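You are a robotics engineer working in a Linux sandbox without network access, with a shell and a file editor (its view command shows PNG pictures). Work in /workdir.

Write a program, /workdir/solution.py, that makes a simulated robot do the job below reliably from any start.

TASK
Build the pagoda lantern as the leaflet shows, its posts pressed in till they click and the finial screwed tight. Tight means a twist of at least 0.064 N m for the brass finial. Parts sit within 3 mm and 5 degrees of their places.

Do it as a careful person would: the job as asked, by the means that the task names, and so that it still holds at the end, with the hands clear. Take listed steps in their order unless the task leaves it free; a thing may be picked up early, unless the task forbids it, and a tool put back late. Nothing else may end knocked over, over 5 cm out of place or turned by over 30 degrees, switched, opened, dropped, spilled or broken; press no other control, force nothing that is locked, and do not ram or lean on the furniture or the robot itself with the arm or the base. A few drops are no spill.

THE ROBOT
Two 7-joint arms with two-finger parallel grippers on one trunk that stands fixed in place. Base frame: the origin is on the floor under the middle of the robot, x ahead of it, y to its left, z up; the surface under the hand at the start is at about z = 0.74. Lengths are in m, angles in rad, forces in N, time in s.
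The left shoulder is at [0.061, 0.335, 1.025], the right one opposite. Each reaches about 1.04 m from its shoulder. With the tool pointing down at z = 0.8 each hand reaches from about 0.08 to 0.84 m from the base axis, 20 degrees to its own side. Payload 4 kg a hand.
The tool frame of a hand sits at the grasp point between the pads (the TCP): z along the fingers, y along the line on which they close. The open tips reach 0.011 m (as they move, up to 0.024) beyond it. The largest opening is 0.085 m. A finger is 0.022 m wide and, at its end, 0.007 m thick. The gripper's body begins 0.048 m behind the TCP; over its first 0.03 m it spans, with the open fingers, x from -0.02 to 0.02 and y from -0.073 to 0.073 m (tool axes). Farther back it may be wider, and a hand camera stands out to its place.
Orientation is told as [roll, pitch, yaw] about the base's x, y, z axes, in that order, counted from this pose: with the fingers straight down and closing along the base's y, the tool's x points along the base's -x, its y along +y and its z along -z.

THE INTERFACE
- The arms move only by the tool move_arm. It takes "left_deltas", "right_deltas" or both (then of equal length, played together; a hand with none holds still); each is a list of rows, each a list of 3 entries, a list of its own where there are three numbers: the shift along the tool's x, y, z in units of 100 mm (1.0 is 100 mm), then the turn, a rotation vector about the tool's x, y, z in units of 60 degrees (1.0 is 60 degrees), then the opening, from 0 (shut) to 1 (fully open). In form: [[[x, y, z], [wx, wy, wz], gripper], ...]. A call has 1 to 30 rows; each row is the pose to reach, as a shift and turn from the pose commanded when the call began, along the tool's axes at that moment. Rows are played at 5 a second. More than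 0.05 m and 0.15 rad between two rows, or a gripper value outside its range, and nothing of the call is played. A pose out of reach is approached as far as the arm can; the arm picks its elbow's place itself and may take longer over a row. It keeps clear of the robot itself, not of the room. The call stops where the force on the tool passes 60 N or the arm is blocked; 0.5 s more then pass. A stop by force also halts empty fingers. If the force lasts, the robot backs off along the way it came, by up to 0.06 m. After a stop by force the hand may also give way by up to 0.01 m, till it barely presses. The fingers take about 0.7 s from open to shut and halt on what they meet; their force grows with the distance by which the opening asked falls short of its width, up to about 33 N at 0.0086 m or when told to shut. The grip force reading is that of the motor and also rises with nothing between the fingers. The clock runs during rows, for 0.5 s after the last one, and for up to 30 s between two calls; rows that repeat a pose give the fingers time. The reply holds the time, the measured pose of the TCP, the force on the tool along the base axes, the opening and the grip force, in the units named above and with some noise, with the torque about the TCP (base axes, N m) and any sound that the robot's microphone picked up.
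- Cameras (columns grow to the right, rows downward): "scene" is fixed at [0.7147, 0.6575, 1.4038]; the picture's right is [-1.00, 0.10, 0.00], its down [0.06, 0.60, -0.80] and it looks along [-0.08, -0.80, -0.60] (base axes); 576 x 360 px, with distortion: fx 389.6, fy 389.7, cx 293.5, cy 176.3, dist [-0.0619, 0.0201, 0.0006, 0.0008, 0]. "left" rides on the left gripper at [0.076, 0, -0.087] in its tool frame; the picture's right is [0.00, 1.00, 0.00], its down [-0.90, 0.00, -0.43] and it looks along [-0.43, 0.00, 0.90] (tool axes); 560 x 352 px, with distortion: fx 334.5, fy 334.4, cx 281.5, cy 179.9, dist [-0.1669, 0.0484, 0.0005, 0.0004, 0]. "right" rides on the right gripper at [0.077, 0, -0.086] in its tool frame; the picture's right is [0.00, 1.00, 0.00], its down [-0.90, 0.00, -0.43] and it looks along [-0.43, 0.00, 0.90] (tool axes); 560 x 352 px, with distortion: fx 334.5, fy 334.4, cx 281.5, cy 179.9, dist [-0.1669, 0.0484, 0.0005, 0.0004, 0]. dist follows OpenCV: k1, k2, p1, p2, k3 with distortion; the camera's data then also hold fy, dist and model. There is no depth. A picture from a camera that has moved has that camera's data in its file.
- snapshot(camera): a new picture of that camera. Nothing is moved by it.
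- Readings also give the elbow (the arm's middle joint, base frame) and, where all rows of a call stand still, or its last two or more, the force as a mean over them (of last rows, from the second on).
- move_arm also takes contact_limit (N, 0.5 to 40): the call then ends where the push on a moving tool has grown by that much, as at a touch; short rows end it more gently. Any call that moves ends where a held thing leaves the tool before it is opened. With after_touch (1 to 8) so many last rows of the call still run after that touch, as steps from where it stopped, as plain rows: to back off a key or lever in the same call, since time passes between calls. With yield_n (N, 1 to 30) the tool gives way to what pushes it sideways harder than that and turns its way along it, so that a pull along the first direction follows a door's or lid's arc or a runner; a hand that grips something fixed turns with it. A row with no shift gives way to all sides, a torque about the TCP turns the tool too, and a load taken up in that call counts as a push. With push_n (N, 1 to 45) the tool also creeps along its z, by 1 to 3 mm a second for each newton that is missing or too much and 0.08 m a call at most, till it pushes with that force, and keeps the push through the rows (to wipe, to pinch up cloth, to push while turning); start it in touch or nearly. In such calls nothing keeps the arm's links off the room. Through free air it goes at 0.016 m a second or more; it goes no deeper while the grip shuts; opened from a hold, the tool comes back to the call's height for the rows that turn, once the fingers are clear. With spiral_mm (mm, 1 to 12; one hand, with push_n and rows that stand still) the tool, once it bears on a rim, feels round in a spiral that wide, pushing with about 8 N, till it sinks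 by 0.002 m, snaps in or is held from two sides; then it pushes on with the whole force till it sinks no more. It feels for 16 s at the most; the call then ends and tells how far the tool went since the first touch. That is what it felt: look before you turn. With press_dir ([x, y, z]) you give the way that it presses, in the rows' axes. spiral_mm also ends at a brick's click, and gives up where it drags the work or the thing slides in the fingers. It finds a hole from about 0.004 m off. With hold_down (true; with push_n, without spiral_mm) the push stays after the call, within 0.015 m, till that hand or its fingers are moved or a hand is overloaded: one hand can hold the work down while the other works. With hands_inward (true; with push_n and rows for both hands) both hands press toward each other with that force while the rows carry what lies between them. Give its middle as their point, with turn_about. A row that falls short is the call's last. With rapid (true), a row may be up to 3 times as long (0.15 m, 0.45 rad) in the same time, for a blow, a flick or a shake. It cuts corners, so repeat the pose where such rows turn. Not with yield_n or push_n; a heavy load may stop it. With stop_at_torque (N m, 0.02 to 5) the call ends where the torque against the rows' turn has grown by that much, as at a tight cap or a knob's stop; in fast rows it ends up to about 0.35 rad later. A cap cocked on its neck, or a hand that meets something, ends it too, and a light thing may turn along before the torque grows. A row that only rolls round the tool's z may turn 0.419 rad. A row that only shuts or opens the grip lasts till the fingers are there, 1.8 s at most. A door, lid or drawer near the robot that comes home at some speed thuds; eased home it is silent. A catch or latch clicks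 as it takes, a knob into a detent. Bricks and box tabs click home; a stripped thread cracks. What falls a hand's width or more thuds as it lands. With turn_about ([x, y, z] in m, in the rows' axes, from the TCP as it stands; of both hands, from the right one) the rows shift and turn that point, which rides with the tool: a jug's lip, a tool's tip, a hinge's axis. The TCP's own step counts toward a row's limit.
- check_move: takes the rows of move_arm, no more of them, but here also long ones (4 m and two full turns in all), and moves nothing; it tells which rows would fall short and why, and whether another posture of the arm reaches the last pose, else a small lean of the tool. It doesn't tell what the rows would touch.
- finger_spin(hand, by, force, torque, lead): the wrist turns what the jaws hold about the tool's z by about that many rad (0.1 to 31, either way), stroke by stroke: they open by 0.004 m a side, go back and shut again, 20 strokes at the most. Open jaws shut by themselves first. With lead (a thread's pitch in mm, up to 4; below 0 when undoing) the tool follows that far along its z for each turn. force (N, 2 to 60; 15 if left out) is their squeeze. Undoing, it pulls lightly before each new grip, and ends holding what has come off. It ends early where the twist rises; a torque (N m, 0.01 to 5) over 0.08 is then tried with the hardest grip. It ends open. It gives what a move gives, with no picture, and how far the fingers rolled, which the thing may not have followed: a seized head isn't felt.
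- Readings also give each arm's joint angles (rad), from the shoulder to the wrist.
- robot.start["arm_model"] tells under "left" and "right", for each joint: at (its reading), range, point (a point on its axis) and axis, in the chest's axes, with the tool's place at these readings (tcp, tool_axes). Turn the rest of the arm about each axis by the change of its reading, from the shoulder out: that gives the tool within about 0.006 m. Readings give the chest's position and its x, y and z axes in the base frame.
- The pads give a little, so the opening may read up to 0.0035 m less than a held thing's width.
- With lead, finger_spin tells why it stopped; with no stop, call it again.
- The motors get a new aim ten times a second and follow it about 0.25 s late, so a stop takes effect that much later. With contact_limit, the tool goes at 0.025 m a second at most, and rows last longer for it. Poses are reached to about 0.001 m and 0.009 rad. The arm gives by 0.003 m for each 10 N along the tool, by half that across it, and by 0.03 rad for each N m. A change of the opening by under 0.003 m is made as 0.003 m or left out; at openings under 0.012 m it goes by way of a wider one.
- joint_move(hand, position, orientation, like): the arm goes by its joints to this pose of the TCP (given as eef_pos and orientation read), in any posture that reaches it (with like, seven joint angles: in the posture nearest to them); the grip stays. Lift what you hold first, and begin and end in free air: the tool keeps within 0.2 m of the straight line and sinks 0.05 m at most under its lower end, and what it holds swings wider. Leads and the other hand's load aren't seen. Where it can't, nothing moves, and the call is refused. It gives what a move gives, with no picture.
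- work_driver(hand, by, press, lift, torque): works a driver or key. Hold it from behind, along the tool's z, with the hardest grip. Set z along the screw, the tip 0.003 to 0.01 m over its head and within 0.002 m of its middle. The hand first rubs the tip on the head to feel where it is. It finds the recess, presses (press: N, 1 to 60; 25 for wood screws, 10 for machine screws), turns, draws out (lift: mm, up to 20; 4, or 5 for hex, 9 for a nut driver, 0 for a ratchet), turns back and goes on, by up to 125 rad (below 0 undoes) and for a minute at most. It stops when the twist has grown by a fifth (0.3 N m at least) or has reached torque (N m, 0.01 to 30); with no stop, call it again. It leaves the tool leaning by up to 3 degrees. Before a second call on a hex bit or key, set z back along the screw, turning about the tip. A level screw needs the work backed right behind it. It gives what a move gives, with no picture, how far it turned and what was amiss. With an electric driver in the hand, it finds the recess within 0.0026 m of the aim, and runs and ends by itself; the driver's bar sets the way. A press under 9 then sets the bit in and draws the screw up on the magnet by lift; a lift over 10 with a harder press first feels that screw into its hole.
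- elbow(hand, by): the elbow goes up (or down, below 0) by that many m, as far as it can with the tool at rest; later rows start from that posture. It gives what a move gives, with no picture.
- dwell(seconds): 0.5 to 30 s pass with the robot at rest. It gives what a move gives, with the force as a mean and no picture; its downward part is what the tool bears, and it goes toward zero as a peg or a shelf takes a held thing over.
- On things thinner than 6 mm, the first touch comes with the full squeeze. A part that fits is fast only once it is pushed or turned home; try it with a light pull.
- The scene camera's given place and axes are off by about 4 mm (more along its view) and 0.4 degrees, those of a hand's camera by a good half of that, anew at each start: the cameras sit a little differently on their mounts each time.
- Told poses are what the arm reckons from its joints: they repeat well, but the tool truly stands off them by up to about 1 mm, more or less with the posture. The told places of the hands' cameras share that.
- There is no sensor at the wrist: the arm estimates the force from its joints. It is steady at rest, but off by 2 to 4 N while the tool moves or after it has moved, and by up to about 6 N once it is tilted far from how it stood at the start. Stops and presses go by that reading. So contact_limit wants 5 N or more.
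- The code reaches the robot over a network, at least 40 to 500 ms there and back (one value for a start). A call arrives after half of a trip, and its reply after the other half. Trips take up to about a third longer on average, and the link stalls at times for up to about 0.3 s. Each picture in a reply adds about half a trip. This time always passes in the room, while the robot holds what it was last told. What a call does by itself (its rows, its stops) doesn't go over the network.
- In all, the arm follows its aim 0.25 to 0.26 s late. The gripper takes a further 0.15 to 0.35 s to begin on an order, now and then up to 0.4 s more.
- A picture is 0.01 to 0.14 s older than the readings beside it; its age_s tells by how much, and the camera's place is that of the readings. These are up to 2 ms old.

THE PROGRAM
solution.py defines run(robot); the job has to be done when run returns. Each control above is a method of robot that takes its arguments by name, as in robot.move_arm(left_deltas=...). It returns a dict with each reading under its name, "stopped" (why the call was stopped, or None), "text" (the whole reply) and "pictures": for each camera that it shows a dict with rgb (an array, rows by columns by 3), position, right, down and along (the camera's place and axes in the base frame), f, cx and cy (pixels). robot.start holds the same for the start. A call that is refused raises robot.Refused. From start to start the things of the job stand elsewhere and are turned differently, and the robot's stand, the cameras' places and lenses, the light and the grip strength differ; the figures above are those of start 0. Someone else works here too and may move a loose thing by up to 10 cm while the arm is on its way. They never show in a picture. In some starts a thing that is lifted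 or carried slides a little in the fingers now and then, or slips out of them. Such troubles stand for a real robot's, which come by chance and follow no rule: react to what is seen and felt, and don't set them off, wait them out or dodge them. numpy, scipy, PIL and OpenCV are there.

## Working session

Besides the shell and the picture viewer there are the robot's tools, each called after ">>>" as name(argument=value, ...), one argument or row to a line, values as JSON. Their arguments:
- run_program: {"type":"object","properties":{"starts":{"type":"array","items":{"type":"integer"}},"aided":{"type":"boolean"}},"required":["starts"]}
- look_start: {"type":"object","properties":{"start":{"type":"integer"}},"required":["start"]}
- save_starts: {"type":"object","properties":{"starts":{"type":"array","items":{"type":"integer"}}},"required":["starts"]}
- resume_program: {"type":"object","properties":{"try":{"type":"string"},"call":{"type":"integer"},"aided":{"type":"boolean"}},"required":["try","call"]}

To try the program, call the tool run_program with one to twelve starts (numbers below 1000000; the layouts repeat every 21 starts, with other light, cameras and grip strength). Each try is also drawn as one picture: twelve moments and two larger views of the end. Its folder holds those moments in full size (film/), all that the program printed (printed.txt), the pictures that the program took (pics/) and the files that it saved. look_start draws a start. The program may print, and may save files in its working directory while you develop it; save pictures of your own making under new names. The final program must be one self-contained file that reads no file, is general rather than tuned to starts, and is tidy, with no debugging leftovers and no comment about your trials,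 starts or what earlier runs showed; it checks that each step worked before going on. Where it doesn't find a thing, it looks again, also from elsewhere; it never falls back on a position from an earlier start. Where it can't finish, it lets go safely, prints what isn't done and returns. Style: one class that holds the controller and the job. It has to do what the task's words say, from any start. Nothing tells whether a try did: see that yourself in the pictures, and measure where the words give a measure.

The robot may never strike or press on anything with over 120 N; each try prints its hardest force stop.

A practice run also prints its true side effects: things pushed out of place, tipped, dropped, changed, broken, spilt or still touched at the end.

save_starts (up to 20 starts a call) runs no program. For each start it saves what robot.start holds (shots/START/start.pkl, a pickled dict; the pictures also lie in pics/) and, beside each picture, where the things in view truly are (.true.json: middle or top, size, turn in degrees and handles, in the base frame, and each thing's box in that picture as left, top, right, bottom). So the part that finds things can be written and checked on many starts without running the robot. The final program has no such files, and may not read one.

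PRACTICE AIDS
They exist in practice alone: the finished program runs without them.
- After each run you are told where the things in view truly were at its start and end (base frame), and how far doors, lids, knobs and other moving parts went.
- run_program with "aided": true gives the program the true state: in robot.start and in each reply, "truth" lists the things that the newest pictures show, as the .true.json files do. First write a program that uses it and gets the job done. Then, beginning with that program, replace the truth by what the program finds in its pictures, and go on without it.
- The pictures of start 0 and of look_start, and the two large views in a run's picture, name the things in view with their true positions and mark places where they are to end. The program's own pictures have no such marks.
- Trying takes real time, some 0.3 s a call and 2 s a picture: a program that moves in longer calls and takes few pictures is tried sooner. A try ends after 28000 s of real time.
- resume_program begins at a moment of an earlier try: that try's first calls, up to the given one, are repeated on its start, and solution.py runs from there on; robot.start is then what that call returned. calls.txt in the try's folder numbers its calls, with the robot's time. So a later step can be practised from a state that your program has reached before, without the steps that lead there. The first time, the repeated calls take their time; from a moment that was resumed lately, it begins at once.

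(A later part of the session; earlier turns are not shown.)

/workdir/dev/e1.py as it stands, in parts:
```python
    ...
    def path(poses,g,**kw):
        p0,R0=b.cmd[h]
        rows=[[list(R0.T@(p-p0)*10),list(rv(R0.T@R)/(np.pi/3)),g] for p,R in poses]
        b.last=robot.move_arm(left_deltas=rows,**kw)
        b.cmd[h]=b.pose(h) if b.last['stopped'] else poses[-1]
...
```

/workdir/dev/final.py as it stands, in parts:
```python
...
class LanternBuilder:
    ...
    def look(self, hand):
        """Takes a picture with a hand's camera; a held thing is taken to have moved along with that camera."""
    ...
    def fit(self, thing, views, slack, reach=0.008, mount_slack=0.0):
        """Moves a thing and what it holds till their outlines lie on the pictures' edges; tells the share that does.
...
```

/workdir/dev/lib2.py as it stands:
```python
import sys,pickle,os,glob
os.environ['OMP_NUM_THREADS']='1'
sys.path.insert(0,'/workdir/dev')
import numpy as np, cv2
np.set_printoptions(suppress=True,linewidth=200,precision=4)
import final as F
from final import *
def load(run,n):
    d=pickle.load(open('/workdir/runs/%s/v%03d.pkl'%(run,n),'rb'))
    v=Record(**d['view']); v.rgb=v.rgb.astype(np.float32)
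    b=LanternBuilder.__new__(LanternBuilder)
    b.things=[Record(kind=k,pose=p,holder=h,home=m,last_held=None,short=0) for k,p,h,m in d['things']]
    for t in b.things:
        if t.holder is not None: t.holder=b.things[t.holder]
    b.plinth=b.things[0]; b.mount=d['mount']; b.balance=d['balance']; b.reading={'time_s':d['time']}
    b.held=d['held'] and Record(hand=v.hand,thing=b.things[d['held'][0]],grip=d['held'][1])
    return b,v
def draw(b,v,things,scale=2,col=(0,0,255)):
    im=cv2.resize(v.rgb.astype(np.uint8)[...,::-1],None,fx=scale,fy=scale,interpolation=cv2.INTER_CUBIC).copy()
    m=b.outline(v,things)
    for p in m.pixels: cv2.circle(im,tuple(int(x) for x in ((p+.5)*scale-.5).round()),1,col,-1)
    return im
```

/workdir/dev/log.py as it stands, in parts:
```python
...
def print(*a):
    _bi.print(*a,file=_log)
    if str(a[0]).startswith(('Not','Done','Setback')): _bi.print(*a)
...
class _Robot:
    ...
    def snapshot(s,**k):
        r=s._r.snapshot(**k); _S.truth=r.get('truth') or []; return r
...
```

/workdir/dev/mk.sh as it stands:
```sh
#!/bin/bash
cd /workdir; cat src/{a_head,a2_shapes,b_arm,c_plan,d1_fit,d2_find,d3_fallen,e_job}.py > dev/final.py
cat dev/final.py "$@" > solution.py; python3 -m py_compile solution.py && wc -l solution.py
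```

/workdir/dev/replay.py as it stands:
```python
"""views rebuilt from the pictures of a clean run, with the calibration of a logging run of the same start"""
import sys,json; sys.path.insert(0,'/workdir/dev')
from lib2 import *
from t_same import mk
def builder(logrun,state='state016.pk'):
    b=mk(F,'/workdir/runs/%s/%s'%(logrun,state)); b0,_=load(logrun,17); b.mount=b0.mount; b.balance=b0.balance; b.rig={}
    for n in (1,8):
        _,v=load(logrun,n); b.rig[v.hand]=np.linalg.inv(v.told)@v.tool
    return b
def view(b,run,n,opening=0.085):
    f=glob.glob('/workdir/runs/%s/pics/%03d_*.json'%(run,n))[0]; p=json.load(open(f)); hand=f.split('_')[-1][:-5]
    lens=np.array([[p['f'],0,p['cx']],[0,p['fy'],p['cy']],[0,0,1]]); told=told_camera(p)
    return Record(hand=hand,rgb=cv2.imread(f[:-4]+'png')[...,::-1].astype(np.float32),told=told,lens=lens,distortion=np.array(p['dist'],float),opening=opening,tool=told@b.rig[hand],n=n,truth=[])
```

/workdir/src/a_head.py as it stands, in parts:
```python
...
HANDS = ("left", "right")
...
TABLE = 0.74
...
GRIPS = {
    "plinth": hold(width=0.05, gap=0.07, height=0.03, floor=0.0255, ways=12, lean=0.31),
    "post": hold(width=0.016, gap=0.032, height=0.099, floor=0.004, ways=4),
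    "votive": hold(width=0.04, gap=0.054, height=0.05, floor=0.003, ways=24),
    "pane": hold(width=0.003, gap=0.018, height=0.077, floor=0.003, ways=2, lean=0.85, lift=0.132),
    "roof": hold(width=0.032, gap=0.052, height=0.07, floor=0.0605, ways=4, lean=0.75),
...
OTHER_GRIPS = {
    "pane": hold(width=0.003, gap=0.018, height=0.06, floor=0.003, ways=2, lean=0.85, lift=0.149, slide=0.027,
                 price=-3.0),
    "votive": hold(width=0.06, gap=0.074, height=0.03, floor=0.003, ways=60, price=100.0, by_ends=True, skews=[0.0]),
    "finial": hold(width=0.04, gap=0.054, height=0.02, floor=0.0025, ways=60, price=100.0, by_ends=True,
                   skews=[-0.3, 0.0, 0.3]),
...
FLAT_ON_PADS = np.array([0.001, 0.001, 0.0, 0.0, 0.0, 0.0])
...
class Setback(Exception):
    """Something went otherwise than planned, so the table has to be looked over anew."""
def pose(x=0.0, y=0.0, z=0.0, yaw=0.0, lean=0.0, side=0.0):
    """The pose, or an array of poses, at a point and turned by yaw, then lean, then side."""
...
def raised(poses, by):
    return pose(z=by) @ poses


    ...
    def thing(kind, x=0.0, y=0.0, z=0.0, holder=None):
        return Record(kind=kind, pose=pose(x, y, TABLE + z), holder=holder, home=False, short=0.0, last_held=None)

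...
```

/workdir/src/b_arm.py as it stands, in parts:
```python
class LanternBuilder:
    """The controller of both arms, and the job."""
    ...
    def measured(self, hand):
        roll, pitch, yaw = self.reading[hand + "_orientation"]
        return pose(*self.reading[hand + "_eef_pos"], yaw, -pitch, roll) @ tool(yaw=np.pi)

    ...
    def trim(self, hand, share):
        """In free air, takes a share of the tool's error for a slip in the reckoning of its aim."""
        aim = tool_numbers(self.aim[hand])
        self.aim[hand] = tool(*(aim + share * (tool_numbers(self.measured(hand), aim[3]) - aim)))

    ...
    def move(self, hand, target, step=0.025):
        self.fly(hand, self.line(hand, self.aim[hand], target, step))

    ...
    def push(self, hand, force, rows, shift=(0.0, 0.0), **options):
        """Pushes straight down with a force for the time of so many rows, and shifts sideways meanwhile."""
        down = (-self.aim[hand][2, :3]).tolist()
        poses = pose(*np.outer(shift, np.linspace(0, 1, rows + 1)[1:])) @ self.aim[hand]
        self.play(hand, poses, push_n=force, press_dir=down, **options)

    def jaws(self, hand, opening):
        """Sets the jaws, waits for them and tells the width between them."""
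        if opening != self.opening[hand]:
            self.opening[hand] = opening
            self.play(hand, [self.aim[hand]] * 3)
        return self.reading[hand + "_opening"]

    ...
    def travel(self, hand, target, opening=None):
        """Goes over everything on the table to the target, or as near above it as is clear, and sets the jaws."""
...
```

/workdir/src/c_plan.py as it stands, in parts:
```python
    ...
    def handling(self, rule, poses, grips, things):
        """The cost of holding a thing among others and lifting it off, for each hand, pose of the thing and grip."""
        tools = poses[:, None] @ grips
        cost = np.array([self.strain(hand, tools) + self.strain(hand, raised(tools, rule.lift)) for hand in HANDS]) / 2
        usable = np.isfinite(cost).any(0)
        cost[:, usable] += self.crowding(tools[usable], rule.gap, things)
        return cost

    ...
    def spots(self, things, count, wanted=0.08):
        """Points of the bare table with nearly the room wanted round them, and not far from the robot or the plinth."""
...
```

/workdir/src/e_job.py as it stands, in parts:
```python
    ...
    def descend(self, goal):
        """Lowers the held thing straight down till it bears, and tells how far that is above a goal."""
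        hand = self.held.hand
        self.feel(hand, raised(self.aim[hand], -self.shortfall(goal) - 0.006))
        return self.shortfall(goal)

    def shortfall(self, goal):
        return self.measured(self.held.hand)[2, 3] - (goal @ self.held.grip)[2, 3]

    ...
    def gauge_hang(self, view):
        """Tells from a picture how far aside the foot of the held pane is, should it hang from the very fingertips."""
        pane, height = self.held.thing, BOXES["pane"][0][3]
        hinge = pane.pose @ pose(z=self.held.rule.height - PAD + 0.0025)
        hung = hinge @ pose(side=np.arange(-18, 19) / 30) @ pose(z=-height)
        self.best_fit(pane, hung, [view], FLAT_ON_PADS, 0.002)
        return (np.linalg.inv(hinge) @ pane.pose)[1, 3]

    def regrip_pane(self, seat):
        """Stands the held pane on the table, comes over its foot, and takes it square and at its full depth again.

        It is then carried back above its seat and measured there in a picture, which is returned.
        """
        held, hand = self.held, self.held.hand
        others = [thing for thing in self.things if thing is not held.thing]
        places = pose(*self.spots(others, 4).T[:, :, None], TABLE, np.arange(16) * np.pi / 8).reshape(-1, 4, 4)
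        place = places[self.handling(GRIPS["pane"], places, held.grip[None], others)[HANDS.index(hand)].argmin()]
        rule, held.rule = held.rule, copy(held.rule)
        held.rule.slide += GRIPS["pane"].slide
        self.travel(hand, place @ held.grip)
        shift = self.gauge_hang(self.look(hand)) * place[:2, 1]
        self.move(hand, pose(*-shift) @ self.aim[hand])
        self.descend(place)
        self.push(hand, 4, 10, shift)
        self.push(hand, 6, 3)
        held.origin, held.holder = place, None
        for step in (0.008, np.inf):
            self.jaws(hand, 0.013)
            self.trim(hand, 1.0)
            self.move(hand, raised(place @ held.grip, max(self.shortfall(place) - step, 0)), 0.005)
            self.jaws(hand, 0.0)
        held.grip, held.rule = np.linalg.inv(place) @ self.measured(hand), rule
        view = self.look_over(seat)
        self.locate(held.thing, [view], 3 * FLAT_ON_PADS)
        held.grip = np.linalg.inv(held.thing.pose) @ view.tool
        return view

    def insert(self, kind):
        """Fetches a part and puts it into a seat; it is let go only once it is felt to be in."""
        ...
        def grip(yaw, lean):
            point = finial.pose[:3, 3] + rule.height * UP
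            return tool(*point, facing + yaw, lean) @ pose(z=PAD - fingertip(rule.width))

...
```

```bash
cd /workdir; sed -i 's/self.push(hand, 4, 10, shift)/self.push(hand, 6, 10, shift)/' src/e_job.py; dev/mk.sh dev/log.py; cat > /tmp/t5.py <<'EOF'
import sys; sys.path.insert(0,'/workdir/dev')
from replay import *
import time
def rule(b): b.held.rule=(OTHER_GRIPS if b.held.grip[2,3]<0.08 else GRIPS)['pane']
for run,n in (('026_start54',59),('026_start54',60),('026_start54',61),('026_start54',62),('031_start91',42),('031_start91',43),('042_start140',71),('027_start68',35),('027_start70',41),('031_start86',47),('031_start86',48),('052_start185',37),('052_start181',36),('052_start181',40),('036_start133',6),('050_start167',57)):
    b,v=load(run,n)
    if not b.held: print(run,n,'not held'); continue
    rule(b); P=b.held.thing.pose; t=max([x for x in v.truth if x['name']=='fretwork pane'],key=lambda x:x['centre'][2])
    t0=time.time(); s=b.gauge_hang(v); q=b.fit(b.held.thing,[v],FLAT_ON_PADS,0.001)
    print(run,n,'foot %.1f'%(s*1e3),'true %.1f'%(2e3*((t['centre'][:2]-P[:2,3])@P[:2,1])),'tilt',t['tilt'],'q %.2f'%q,'%.1fs'%(time.time()-t0))
EOF
python3 /tmp/t5.py; ls runs/051_start174/pics | grep png | tr '\n' ' ' | cut -c 300-800; grep -n "take post\|take finial" runs/052_start174/log.txt; grep -n "fit v" runs/052_start181/log.txt | sed -n 18,60p | cut -c 1-100
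```

```text
1593 solution.py
026_start54 59 foot -6.8 true -23.1 tilt 14 q 0.67 2.5s
026_start54 60 foot -6.6 true -21.0 tilt 13 q 0.68 3.4s
026_start54 61 foot -6.6 true -25.5 tilt 16 q 0.72 2.8s
026_start54 62 foot -6.4 true -32.2 tilt 20 q 0.71 2.5s
031_start91 42 foot -6.8 true -24.3 tilt 14 q 0.71 2.6s
031_start91 43 foot -3.6 true -21.8 tilt 12 q 0.74 2.5s
042_start140 71 foot -1.5 true -17.2 tilt 11 q 0.38 3.1s
027_start68 35 foot 9.0 true -1.3 tilt 1 q 0.59 2.4s
027_start70 41 foot 2.9 true 0.7 tilt 1 q 0.69 2.5s
031_start86 47 foot -3.2 true -3.3 tilt 1 q 0.67 2.4s
031_start86 48 foot 12.5 true -0.1 tilt 3 q 0.59 2.4s
052_start185 37 foot -12.0 true 0.7 tilt 0 q 0.81 2.4s
052_start181 36 foot -6.1 true 201.2 tilt 0 q 0.88 2.4s
052_start181 40 foot -3.2 true -447.0 tilt 0 q 0.90 2.3s
036_start133 6 foot 0.8 true -0.7 tilt 25 q 0.86 2.3s
050_start167 57 foot -2.7 true 1.3 tilt 1 q 0.89 2.3s
_left.png 081_left.png 100_left.png 104_left.png 107_left.png 125_left.png 129_left.png 131_left.png 136_left.png 138_left.png 140_left.png 143_left.png 146_right.png 148_right.png 150_right.png 153_right.png 157_left.png 159_left.png 161_left.png 163_left.png 167_left.png 170_left.png 172_left.png 174_left.png 177_left.png 180_right.png 182_right.png 184_right.png 186_right.png 192_left.png 195_left.png 197_left.png 200_left.png 202_left.png 205_right.png 207_right.png 209_right.png 211_right.pn
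19: 126.3 take finial left True cost 9.8 [0.517, 0.193, 0.769, -1.008, -0.47, -0.0] op 0.0267 cpu 37
26: 159.0 take post left True cost 0.1 [0.57, -0.097, 0.862, -0.225, 0.2, -0.0] op 0.0159 cpu 42
37: 197.3 take post left True cost 0.1 [0.556, -0.155, 0.862, -0.223, 0.2, -0.0] op 0.0159 cpu 43
48: 232.7 take post left True cost 0.2 [0.628, -0.11, 0.862, -0.229, 0.2, -0.0] op 0.0159 cpu 44
59: 268.9 take post left True cost 0.3 [0.613, -0.168, 0.862, -0.229, 0.3, 0.0] op 0.0159 cpu 45
129: 498.9 take finial left True cost 0.0 [0.753, 0.389, 0.77, 0.064, 0.2, 0.0] op 0.0264 cpu 61
30: 196.1   fit v22 post block q 0.97 d [-0.  -0.4  0. ] err [ 0.9 -0.1 -0. ] tilt 0
31: 196.1   fit v22 post q 0.97 d [-0.1 -0.   0. ] err [1.  0.5 0.5] tilt 0
32: 202.2   fit v23 post q 0.88 d [-0.   0.1 -0. ] err [1.  0.2 0.7] tilt 0
34: 205.7   fit v24 plinth q 0.89 d [ 0.4 -0.1  0. ] err [ 0.7 -0.1  0.5] tilt 0
42: 246.1   fit v25 post block q 0.95 d [-0.8  0.1  0. ] err [ 0.1 -0.1 -0. ] tilt 0
43: 246.1   fit v25 post q 0.80 d [0.3 0.  0. ] err [ 0.6 -0.   0.5] tilt 0
44: 251.9   fit v26 post q 0.63 d [-0.  -0.1 -0. ] err [1.2 0.2 1.1] tilt 0
46: 256.1   fit v27 plinth q 0.88 d [-0.1  0.1 -0. ] err [0.6 1.  0.5] tilt 0
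52: 279.0   fit v28 post block q 0.96 d [ 0.1 -0.1  0. ] err [ 0.2 -0.1 -0. ] tilt 0
53: 279.0   fit v28 post q 0.82 d [ 0.2 -0.   0. ] err [0.4 0.1 0.5] tilt 0
54: 284.7   fit v29 post q 0.59 d [ 0.4  0.2 -0. ] err [ 0.6 -0.1  0.2] tilt 0
56: 288.5   fit v30 plinth q 0.83 d [-0.1 -0.3  0. ] err [0.6 0.7 0.5] tilt 0
63: 322.4   fit v31 votive q 0.92 d [-1.4 -0.5 -0. ] err [-1.4 -0.1 -0. ] tilt 0
64: 328.1   fit v32 votive q 0.66 d [-0.5 -0.8 -0. ] err [-1.3 -0.4  0.8] tilt 0
66: 333.1   fit v33 votive q 0.89 d [-0.3  0.6 -0.9] err [-2.2  0.5 -0.1] tilt 0
67: 333.1   fit v33 votive q 0.91 d [-0.1  0.3  0. ] err [-2.   0.2  0.8] tilt 0
68: 333.1   fit v33 plinth q 0.83 d [-2.1  0.3  0. ] err [-1.5  1.   0.5] tilt 0
71: 342.6   fit v34 plinth q 0.78 d [ 0.1 -0.2  0. ] err [-1.4  0.8  0.5] tilt 0
72: 342.6   fit v34 votive q 0.95 d [ 0.9  0.  -0. ] err [-1.5  0.8 -0. ] tilt 0
73: 360.2   fit v35 pane block q 0.96 d [ 0.6 -0.1  0. ] err [0.3 0.1 0. ] tilt 0
74: 360.2   fit v35 pane q 1.00 d [-0.4 -0.1  0. ] err [0.1 0.1 0. ] tilt 0
75: 366.5   fit v36 pane q 1.00 d [ 0.3  0.1 -0. ] err [ 0.4 -0.2  0.2] tilt 0
77: 371.1   fit v37 pane q 0.92 d [ 0.  -0.2  0. ] err [0.6 0.7 0.6] tilt 0
78: 371.1   fit v37 plinth q 0.87 d [2.  0.3 0. ] err [0.6 1.1 0.5] tilt 0
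81: 387.7   fit v38 plinth q 0.88 d [ 0.2 -0.2  0. ] err [0.8 0.9 0.5] tilt 0
82: 387.7   fit v38 pane q 1.00 d [ 0.1  0.2 -0. ] err [ 0.9  0.2 -0. ] tilt 0
83: 393.0   fit v39 pane block q 0.97 d [-0. -0.  0.] err [0.2 0.  0. ] tilt 0
84: 393.0   fit v39 pane q 0.99 d [-0.4  0.   0. ] err [-0.5  0.   0. ] tilt 0
85: 399.4   fit v40 pane q 1.00 d [ 0.3 -0.  -0. ] err [ 0.1 -0.1  1.1] tilt 0
87: 403.8   fit v41 pane q 0.82 d [ 0.1 -0.  -0. ] err [0.8 0.3 1.1] tilt 0
88: 403.8   fit v41 plinth q 0.82 d [ 0.1 -0.1 -0. ] err [0.9 0.8 0.5] tilt 0
93: 419.3   fit v42 plinth q 0.87 d [-0.2  0.3  0. ] err [0.7 1.1 0.5] tilt 0
94: 419.3   fit v42 pane q 0.99 d [ 0.5  0.1 -0. ] err [ 0.3  0.3 -0. ] tilt 0
95: 423.2   fit v43 pane block q 0.96 d [-0.1 -0.   0. ] err [0.1 0.  0. ] tilt 0
96: 423.2   fit v43 pane q 0.93 d [-0.3 -0.2  0. ] err [-0.3 -0.   0. ] tilt 0
97: 429.8   fit v44 pane q 1.00 d [ 0.6 -0.2  0. ] err [ 0.6 -0.2  0.3] tilt 0
99: 432.7   fit v45 pane q 1.00 d [-0.1  0.  -0. ] err [ 0.7 -0.2  0.9] tilt 0
100: 432.7   fit v45 plinth q 0.83 d [-0.2 -0.1  0. ] err [0.4 1.  0.5] tilt 0
103: 446.5   fit v46 plinth q 0.81 d [ 0.1 -0.1  0. ] err [0.6 1.  0.5] tilt 0
104: 446.5   fit v46 pane q 1.00 d [-0.9  0.4 -0. ] err [-0.3  0.4 -0. ] tilt 0
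105: 460.9   fit v47 pane block q 0.90 d [-1.6 -0.4  0. ] err [-1.5 -0.4  0. ] tilt 0
106: 460.9   fit v47 pane q 0.92 d [-0.5  0.1  0. ] err [-2.1  0.5  0. ] tilt 0
107: 467.4   fit v48 pane q 0.81 d [ 0.4 -0.5  0. ] err [-1.6 -0.1  0.4] tilt 0
```

```bash
cd /workdir; python3 dev/mkresume.py 052_start181 37 stop; cat > /tmp/exp.py <<'EOF'

def _tell(s,what):
    hand=s.held.hand if s.held else 'right'
    z=s.measured(hand)[:3,3].round(4); f=s.reading[hand+'_contact_force']; o=s.reading[hand+'_opening']
    s.robot.snapshot(camera=hand)
    t=[(x['centre'],x['tilt']) for x in _S.truth if x['name']=='fretwork pane' and np.hypot(*(np.array(x['centre'][:2])-z[:2]))<0.08]
    print('   ',what,'tcp',z,'F',f,'open',o,t)
def _regrip(self, seat):
    held, hand = self.held, self.held.hand
    others = [thing for thing in self.things if thing is not held.thing]
    places = pose(*self.spots(others, 4).T[:, :, None], TABLE, np.arange(16) * np.pi / 8).reshape(-1, 4, 4)
    place = places[self.handling(GRIPS["pane"], places, held.grip[None], others)[HANDS.index(hand)].argmin()]
    rule, held.rule = held.rule, copy(held.rule)
    held.rule.slide += GRIPS["pane"].slide
    _tell(self,'start')
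    self.travel(hand, place @ held.grip); self.look(hand); _tell(self,'there')
    self.descend(place); _tell(self,'touch')
    self.push(hand, 6, 3); _tell(self,'pushed')
    self.opening[hand]=0.013
    self.push(hand, 6, 5); _tell(self,'opened')
    self.jaws(hand, 0.0); _tell(self,'shut')
    self.jaws(hand, 0.013); _tell(self,'opened')
    self.trim(hand, 1.0)
    self.move(hand, place @ held.grip, 0.005); _tell(self,'down')
    self.jaws(hand, 0.0); _tell(self,'shut')
    raise Setback('end of experiment')
LanternBuilder.regrip_pane=_regrip
EOF
dev/mk.sh dev/log.py /tmp/exp.py dev/resume_tail.py
```

```text
1641 solution.py
```

>>> resume_program(
  try="051_start181",
  call=170,
  aided=true,
)

```text
start 181: the program ran to its end; ended at 394 s after 20 calls; force stops 0; side effects: lant pane2 is still touched; picture: runs/053_start181/film.png
truly, at the start (base frame, m): lantern plinth middle [0.595, -0.105, 0.756], turned -92.0 degrees; fretwork pane middle [0.6, 0.17, 0.793], turned -4.0 degrees; fretwork pane middle [0.597, 0.12, 0.793], turned -4.0 degrees; fretwork pane middle [0.593, 0.07, 0.793], turned -4.0 degrees; fretwork pane middle [0.59, 0.02, 0.793], turned -4.0 degrees; pink votive middle [0.813, 0.135, 0.77], turned -135.0 degrees; pagoda roof middle [0.773, -0.263, 0.784], turned -90.0 degrees; grooved post middle [0.564, -0.321, 0.808], turned -85.0 degrees; grooved post middle [0.569, -0.381, 0.808], turned -85.0 degrees; grooved post middle [0.629, -0.375, 0.808], turned -85.0 degrees; grooved post middle [0.624, -0.316, 0.808], turned -85.0 degrees; brass finial middle [0.713, -0.042, 0.754], turned -106.0 degrees; pane block middle [0.595, 0.095, 0.753], turned -94.0 degrees; post block middle [0.597, -0.348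, 0.751], turned -85.0 degrees; drip pan middle [0.61, -0.488, 0.765], turned -90.0 degrees; drip pan middle [0.61, -0.575, 0.765], turned -90.0 degrees
truly, at the end (base frame, m): lantern plinth middle [0.595, -0.106, 0.756], turned -92.0 degrees; fretwork pane middle [0.6, 0.17, 0.793], turned -4.0 degrees; fretwork pane middle [0.597, 0.12, 0.793], turned -4.0 degrees; fretwork pane middle [0.559, -0.235, 0.787], turned 45.0 degrees; fretwork pane middle [0.59, 0.018, 0.793], turned -4.0 degrees; pink votive middle [0.596, -0.106, 0.794], turned -165.0 degrees; pagoda roof middle [0.773, -0.263, 0.784], turned -90.0 degrees; grooved post middle [0.647, -0.057, 0.811], turned -93.0 degrees; grooved post middle [0.643, -0.157, 0.811], turned -93.0 degrees; grooved post middle [0.547, -0.054, 0.811], turned -93.0 degrees; grooved post middle [0.543, -0.154, 0.811], turned -92.0 degrees; brass finial middle [0.705, 0.211, 0.76], turned 99.0 degrees; post block middle [0.596, -0.348, 0.751], turned -85.0 degrees; drip pan middle [0.61, -0.488, 0.765], turned -90.0 degrees; plain brass cup middle [0.785, -0.455, 0.771], turned -90.0 degrees; drip pan middle [0.688, -0.531, 0.765], turned -90.0 degrees
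Setback end of experiment
```

```bash
cd /workdir; d=$(ls -d runs/* | tail -1); echo $d; cut -c 1-220 $d/log.txt
```

```text
runs/053_start181
 375.9   fit v1 pane q 0.56 d [-1.  -0.4  0. ] err [ 9.4 -1.7 43.5] tilt 13
    start tcp [ 0.6429 -0.11    0.9824] F [-1.2, 0.1, -1.3] open 0.0033 [([0.633, -0.106, 0.913], 13)]
    there tcp [ 0.5552 -0.2377  0.8641] F [-0.4, -2.5, -0.5] open 0.0033 [([0.55, -0.228, 0.795], 12)]
 381.8 descend short 42.5 off [-0.4 -0.4]
    touch tcp [ 0.5558 -0.2378  0.8552] F [-1.1, -1.0, -0.6] open 0.0033 [([0.55, -0.228, 0.786], 14)]
 383.3 push 6 F [-0.9, -1.9, 5.8]
    pushed tcp [ 0.5565 -0.2384  0.855 ] F [-0.9, -1.9, 5.8] open 0.0029 [([0.551, -0.228, 0.786], 14)]
 385.6 push 6 F [-1.4, -0.5, 0.2]
    opened tcp [ 0.555  -0.2378  0.8415] F [-1.4, -0.5, 0.2] open 0.0128 [([0.552, -0.23, 0.786], 16)]
    shut tcp [ 0.5562 -0.2376  0.8436] F [-1.3, 0.1, 5.3] open 0.0033 [([0.559, -0.235, 0.787], 0)]
    opened tcp [ 0.555  -0.2377  0.8416] F [0.1, -0.5, 0.8] open 0.0128 [([0.56, -0.237, 0.787], 2)]
    down tcp [ 0.5557 -0.2376  0.8129] F [-0.5, -0.8, -0.9] open 0.0128 [([0.56, -0.237, 0.787], 2)]
    shut tcp [ 0.5558 -0.2379  0.8134] F [-0.5, -0.9, -0.6] open 0.0033 [([0.559, -0.235, 0.787], 0)]
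Setback end of experiment
```

```bash
cd /workdir; python3 - <<'EOF'
s=open('/tmp/exp.py').read()
a=s.index("    self.opening[hand]=0.013"); z=s.index("    raise Setback")
open('/tmp/exp_old.py','w').write(s[:a]+'''    for step in (0.008, np.inf):
        self.jaws(hand, 0.013); _tell(self,'opened')
        self.trim(hand, 1.0)
        self.move(hand, raised(place @ held.grip, max(self.shortfall(place) - step, 0)), 0.005); _tell(self,'down')
        self.jaws(hand, 0.0); _tell(self,'shut')
'''+s[z:])
EOF
dev/mk.sh dev/log.py /tmp/exp_old.py dev/resume_tail.py
```

```text
1639 solution.py
```

>>> resume_program(
  try="051_start181",
  call=170,
  aided=true,
)

```text
start 181: the program ran to its end; ended at 389 s after 15 calls; force stops 0; side effects: none; picture: runs/054_start181/film.png
truly, at the start (base frame, m): lantern plinth middle [0.595, -0.105, 0.756], turned -92.0 degrees; fretwork pane middle [0.6, 0.17, 0.793], turned -4.0 degrees; fretwork pane middle [0.597, 0.12, 0.793], turned -4.0 degrees; fretwork pane middle [0.593, 0.07, 0.793], turned -4.0 degrees; fretwork pane middle [0.59, 0.02, 0.793], turned -4.0 degrees; pink votive middle [0.813, 0.135, 0.77], turned -135.0 degrees; pagoda roof middle [0.773, -0.263, 0.784], turned -90.0 degrees; grooved post middle [0.564, -0.321, 0.808], turned -85.0 degrees; grooved post middle [0.569, -0.381, 0.808], turned -85.0 degrees; grooved post middle [0.629, -0.375, 0.808], turned -85.0 degrees; grooved post middle [0.624, -0.316, 0.808], turned -85.0 degrees; brass finial middle [0.713, -0.042, 0.754], turned -106.0 degrees; pane block middle [0.595, 0.095, 0.753], turned -94.0 degrees; post block middle [0.597, -0.348, 0.751], turned -85.0 degrees; drip pan middle [0.61, -0.488, 0.765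], turned -90.0 degrees; drip pan middle [0.61, -0.575, 0.765], turned -90.0 degrees
truly, at the end (base frame, m): lantern plinth middle [0.595, -0.106, 0.756], turned -92.0 degrees; fretwork pane middle [0.6, 0.17, 0.793], turned -4.0 degrees; fretwork pane middle [0.597, 0.12, 0.793], turned -4.0 degrees; fretwork pane middle [0.574, -0.238, 0.753], turned 28.0 degrees; fretwork pane middle [0.59, 0.018, 0.793], turned -4.0 degrees; pink votive middle [0.596, -0.106, 0.794], turned -165.0 degrees; pagoda roof middle [0.773, -0.263, 0.784], turned -90.0 degrees; grooved post middle [0.647, -0.057, 0.811], turned -93.0 degrees; grooved post middle [0.643, -0.157, 0.811], turned -93.0 degrees; grooved post middle [0.547, -0.054, 0.811], turned -93.0 degrees; grooved post middle [0.543, -0.154, 0.811], turned -92.0 degrees; brass finial middle [0.705, 0.211, 0.76], turned 99.0 degrees; post block middle [0.596, -0.348, 0.751], turned -85.0 degrees; drip pan middle [0.61, -0.488, 0.765], turned -90.0 degrees; plain brass cup middle [0.785, -0.455, 0.771], turned -90.0 degrees; drip pan middle [0.688, -0.531, 0.765], turned -90.0 degrees
Setback the pane slipped out of the fingers
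```

```bash
cd /workdir; d=$(ls -d runs/* | tail -1); echo $d; cut -c 1-220 $d/log.txt
```

```text
runs/054_start181
 375.8   fit v1 pane q 0.54 d [-1.  -0.4 -0. ] err [ 9.8 -1.8 43.6] tilt 13
    start tcp [ 0.6431 -0.1099  0.9826] F [-1.1, 0.0, -1.3] open 0.0033 [([0.633, -0.106, 0.913], 13)]
    there tcp [ 0.555  -0.2378  0.8641] F [-0.3, -2.2, -0.6] open 0.0033 [([0.551, -0.228, 0.795], 12)]
 381.8 descend short 42.5 off [ 0.9 -0.6]
    touch tcp [ 0.5563 -0.2381  0.8552] F [-1.0, -0.8, -0.9] open 0.0029 [([0.551, -0.228, 0.786], 14)]
 383.2 push 6 F [-1.2, -1.6, 5.7]
    pushed tcp [ 0.5568 -0.2387  0.855 ] F [-1.2, -1.6, 5.7] open 0.0029 [([0.551, -0.229, 0.786], 14)]
    opened tcp [ 0.5566 -0.2388  0.855 ] F [-0.6, 1.1, -2.0] open 0.0128 [([0.574, -0.238, 0.753], 81)]
    down tcp [ 0.5536 -0.2365  0.8431] F [-0.5, -0.5, -0.9] open 0.0128 [([0.574, -0.238, 0.753], 80)]
Setback the pane slipped out of the fingers
```

```bash
cd /workdir; cat > /tmp/t6.py <<'EOF'
import sys; sys.path.insert(0,'/workdir/dev')
from lib2 import *
ims=[]
for run,n in (('054_start181',1),('054_start181',2)):
    b,v=load(run,n); ims.append(cv2.resize(v.rgb.astype(np.uint8)[...,::-1],None,fx=1.5,fy=1.5))
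cv2.imwrite('/workdir/view/a.png',np.hstack(ims))
EOF
python3 /tmp/t6.py
```

```text
(no output)
```

View /workdir/view/a.png

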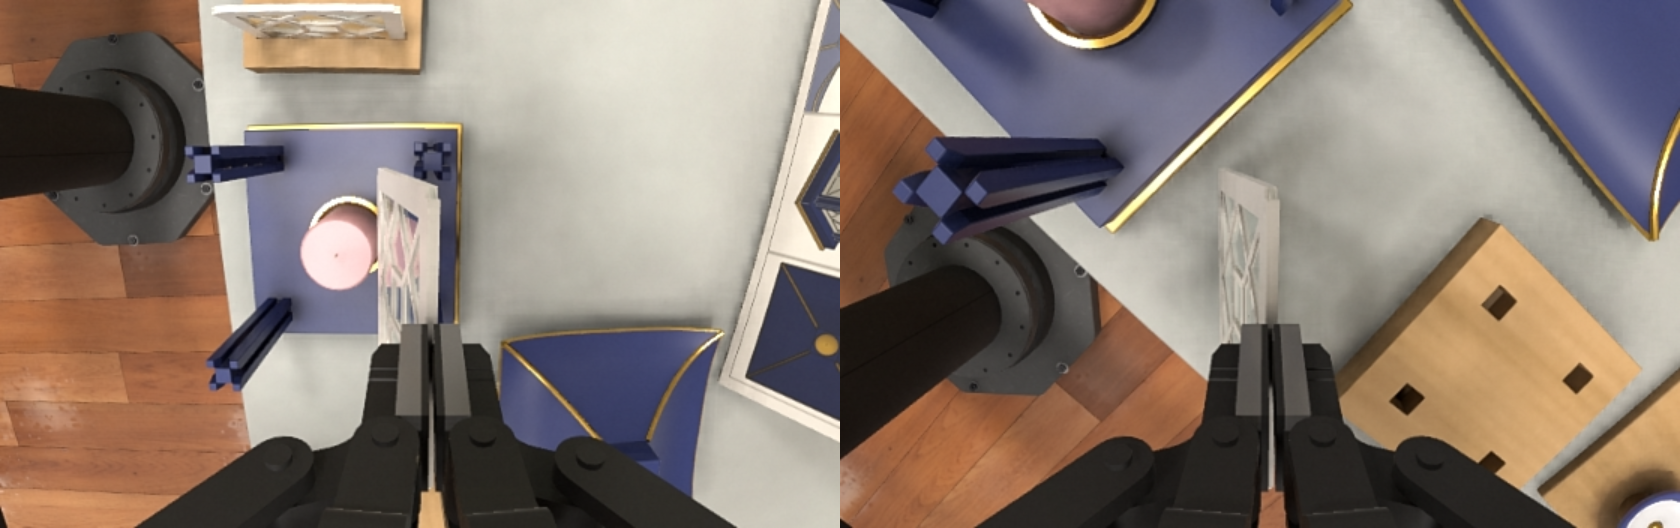

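```bash
cd /workdir; ls; ls dev src; wc -l src/*.py; cat dev/mk.sh
```

```text
__pycache__
dev
pics
runs
sheet.py
shots
solution.py
src
start0
view
dev:
a2_param.py
base.py
cam.py
col.pkl
collect.py
collect2.py
crop.py
drops.py
e1.py
endm.py
exp_snag.py
exp_wall.py
final.py
final_038.py
fit1.py
geo_finial.json
geo_pane.json
geo_pane_block.json
geo_plinth.json
geo_post.json
geo_post_block.json
geo_roof.json
geo_votive.json
idx.py
lib.py
lib2.py
lint.py
log.py
miss_pane.py
mk.sh
mkresume.py
mont.py
ortho.py
posts.sh
replay.py
resume_tail.py
slip.py
slip2.py
solution_038.py
solution_044.py
solution_051.py
src_023
src_026
src_027
src_031
src_035
src_037
src_042
src_043
src_050
src_052
src_old
t_askew.py
t_askew2.py
t_askew3.py
t_cal.py
t_col.py
t_col2.py
t_dbg.py
t_find.py
t_find2.py
t_gauge.py
t_geo.py
t_hang.py
t_inhand.py
t_job.py
t_loc.py
t_loc2.py
t_mc.py
t_miss.py
t_ov.py
t_paneaim.py
t_plan.py
t_reach.py
t_reach2.py
t_regrip.py
t_same.py
t_search.py
t_show.py
t_slides.py
t_swing.py
t_vot.py
t_votive.py
t_wall.py
t_wall2.py
truthworld.py
vmont.py
watch.py

src:
a2_shapes.py
a_head.py
b_arm.py
c_plan.py
d1_fit.py
d2_find.py
d3_fallen.py
e_job.py
  130 src/a2_shapes.py
  226 src/a_head.py
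  139 src/b_arm.py
  262 src/c_plan.py
  127 src/d1_fit.py
  160 src/d2_find.py
   82 src/d3_fallen.py
  397 src/e_job.py
 1523 total
#!/bin/bash
cd /workdir; cat src/{a_head,a2_shapes,b_arm,c_plan,d1_fit,d2_find,d3_fallen,e_job}.py > dev/final.py
cat dev/final.py "$@" > solution.py; python3 -m py_compile solution.py && wc -l solution.py
```

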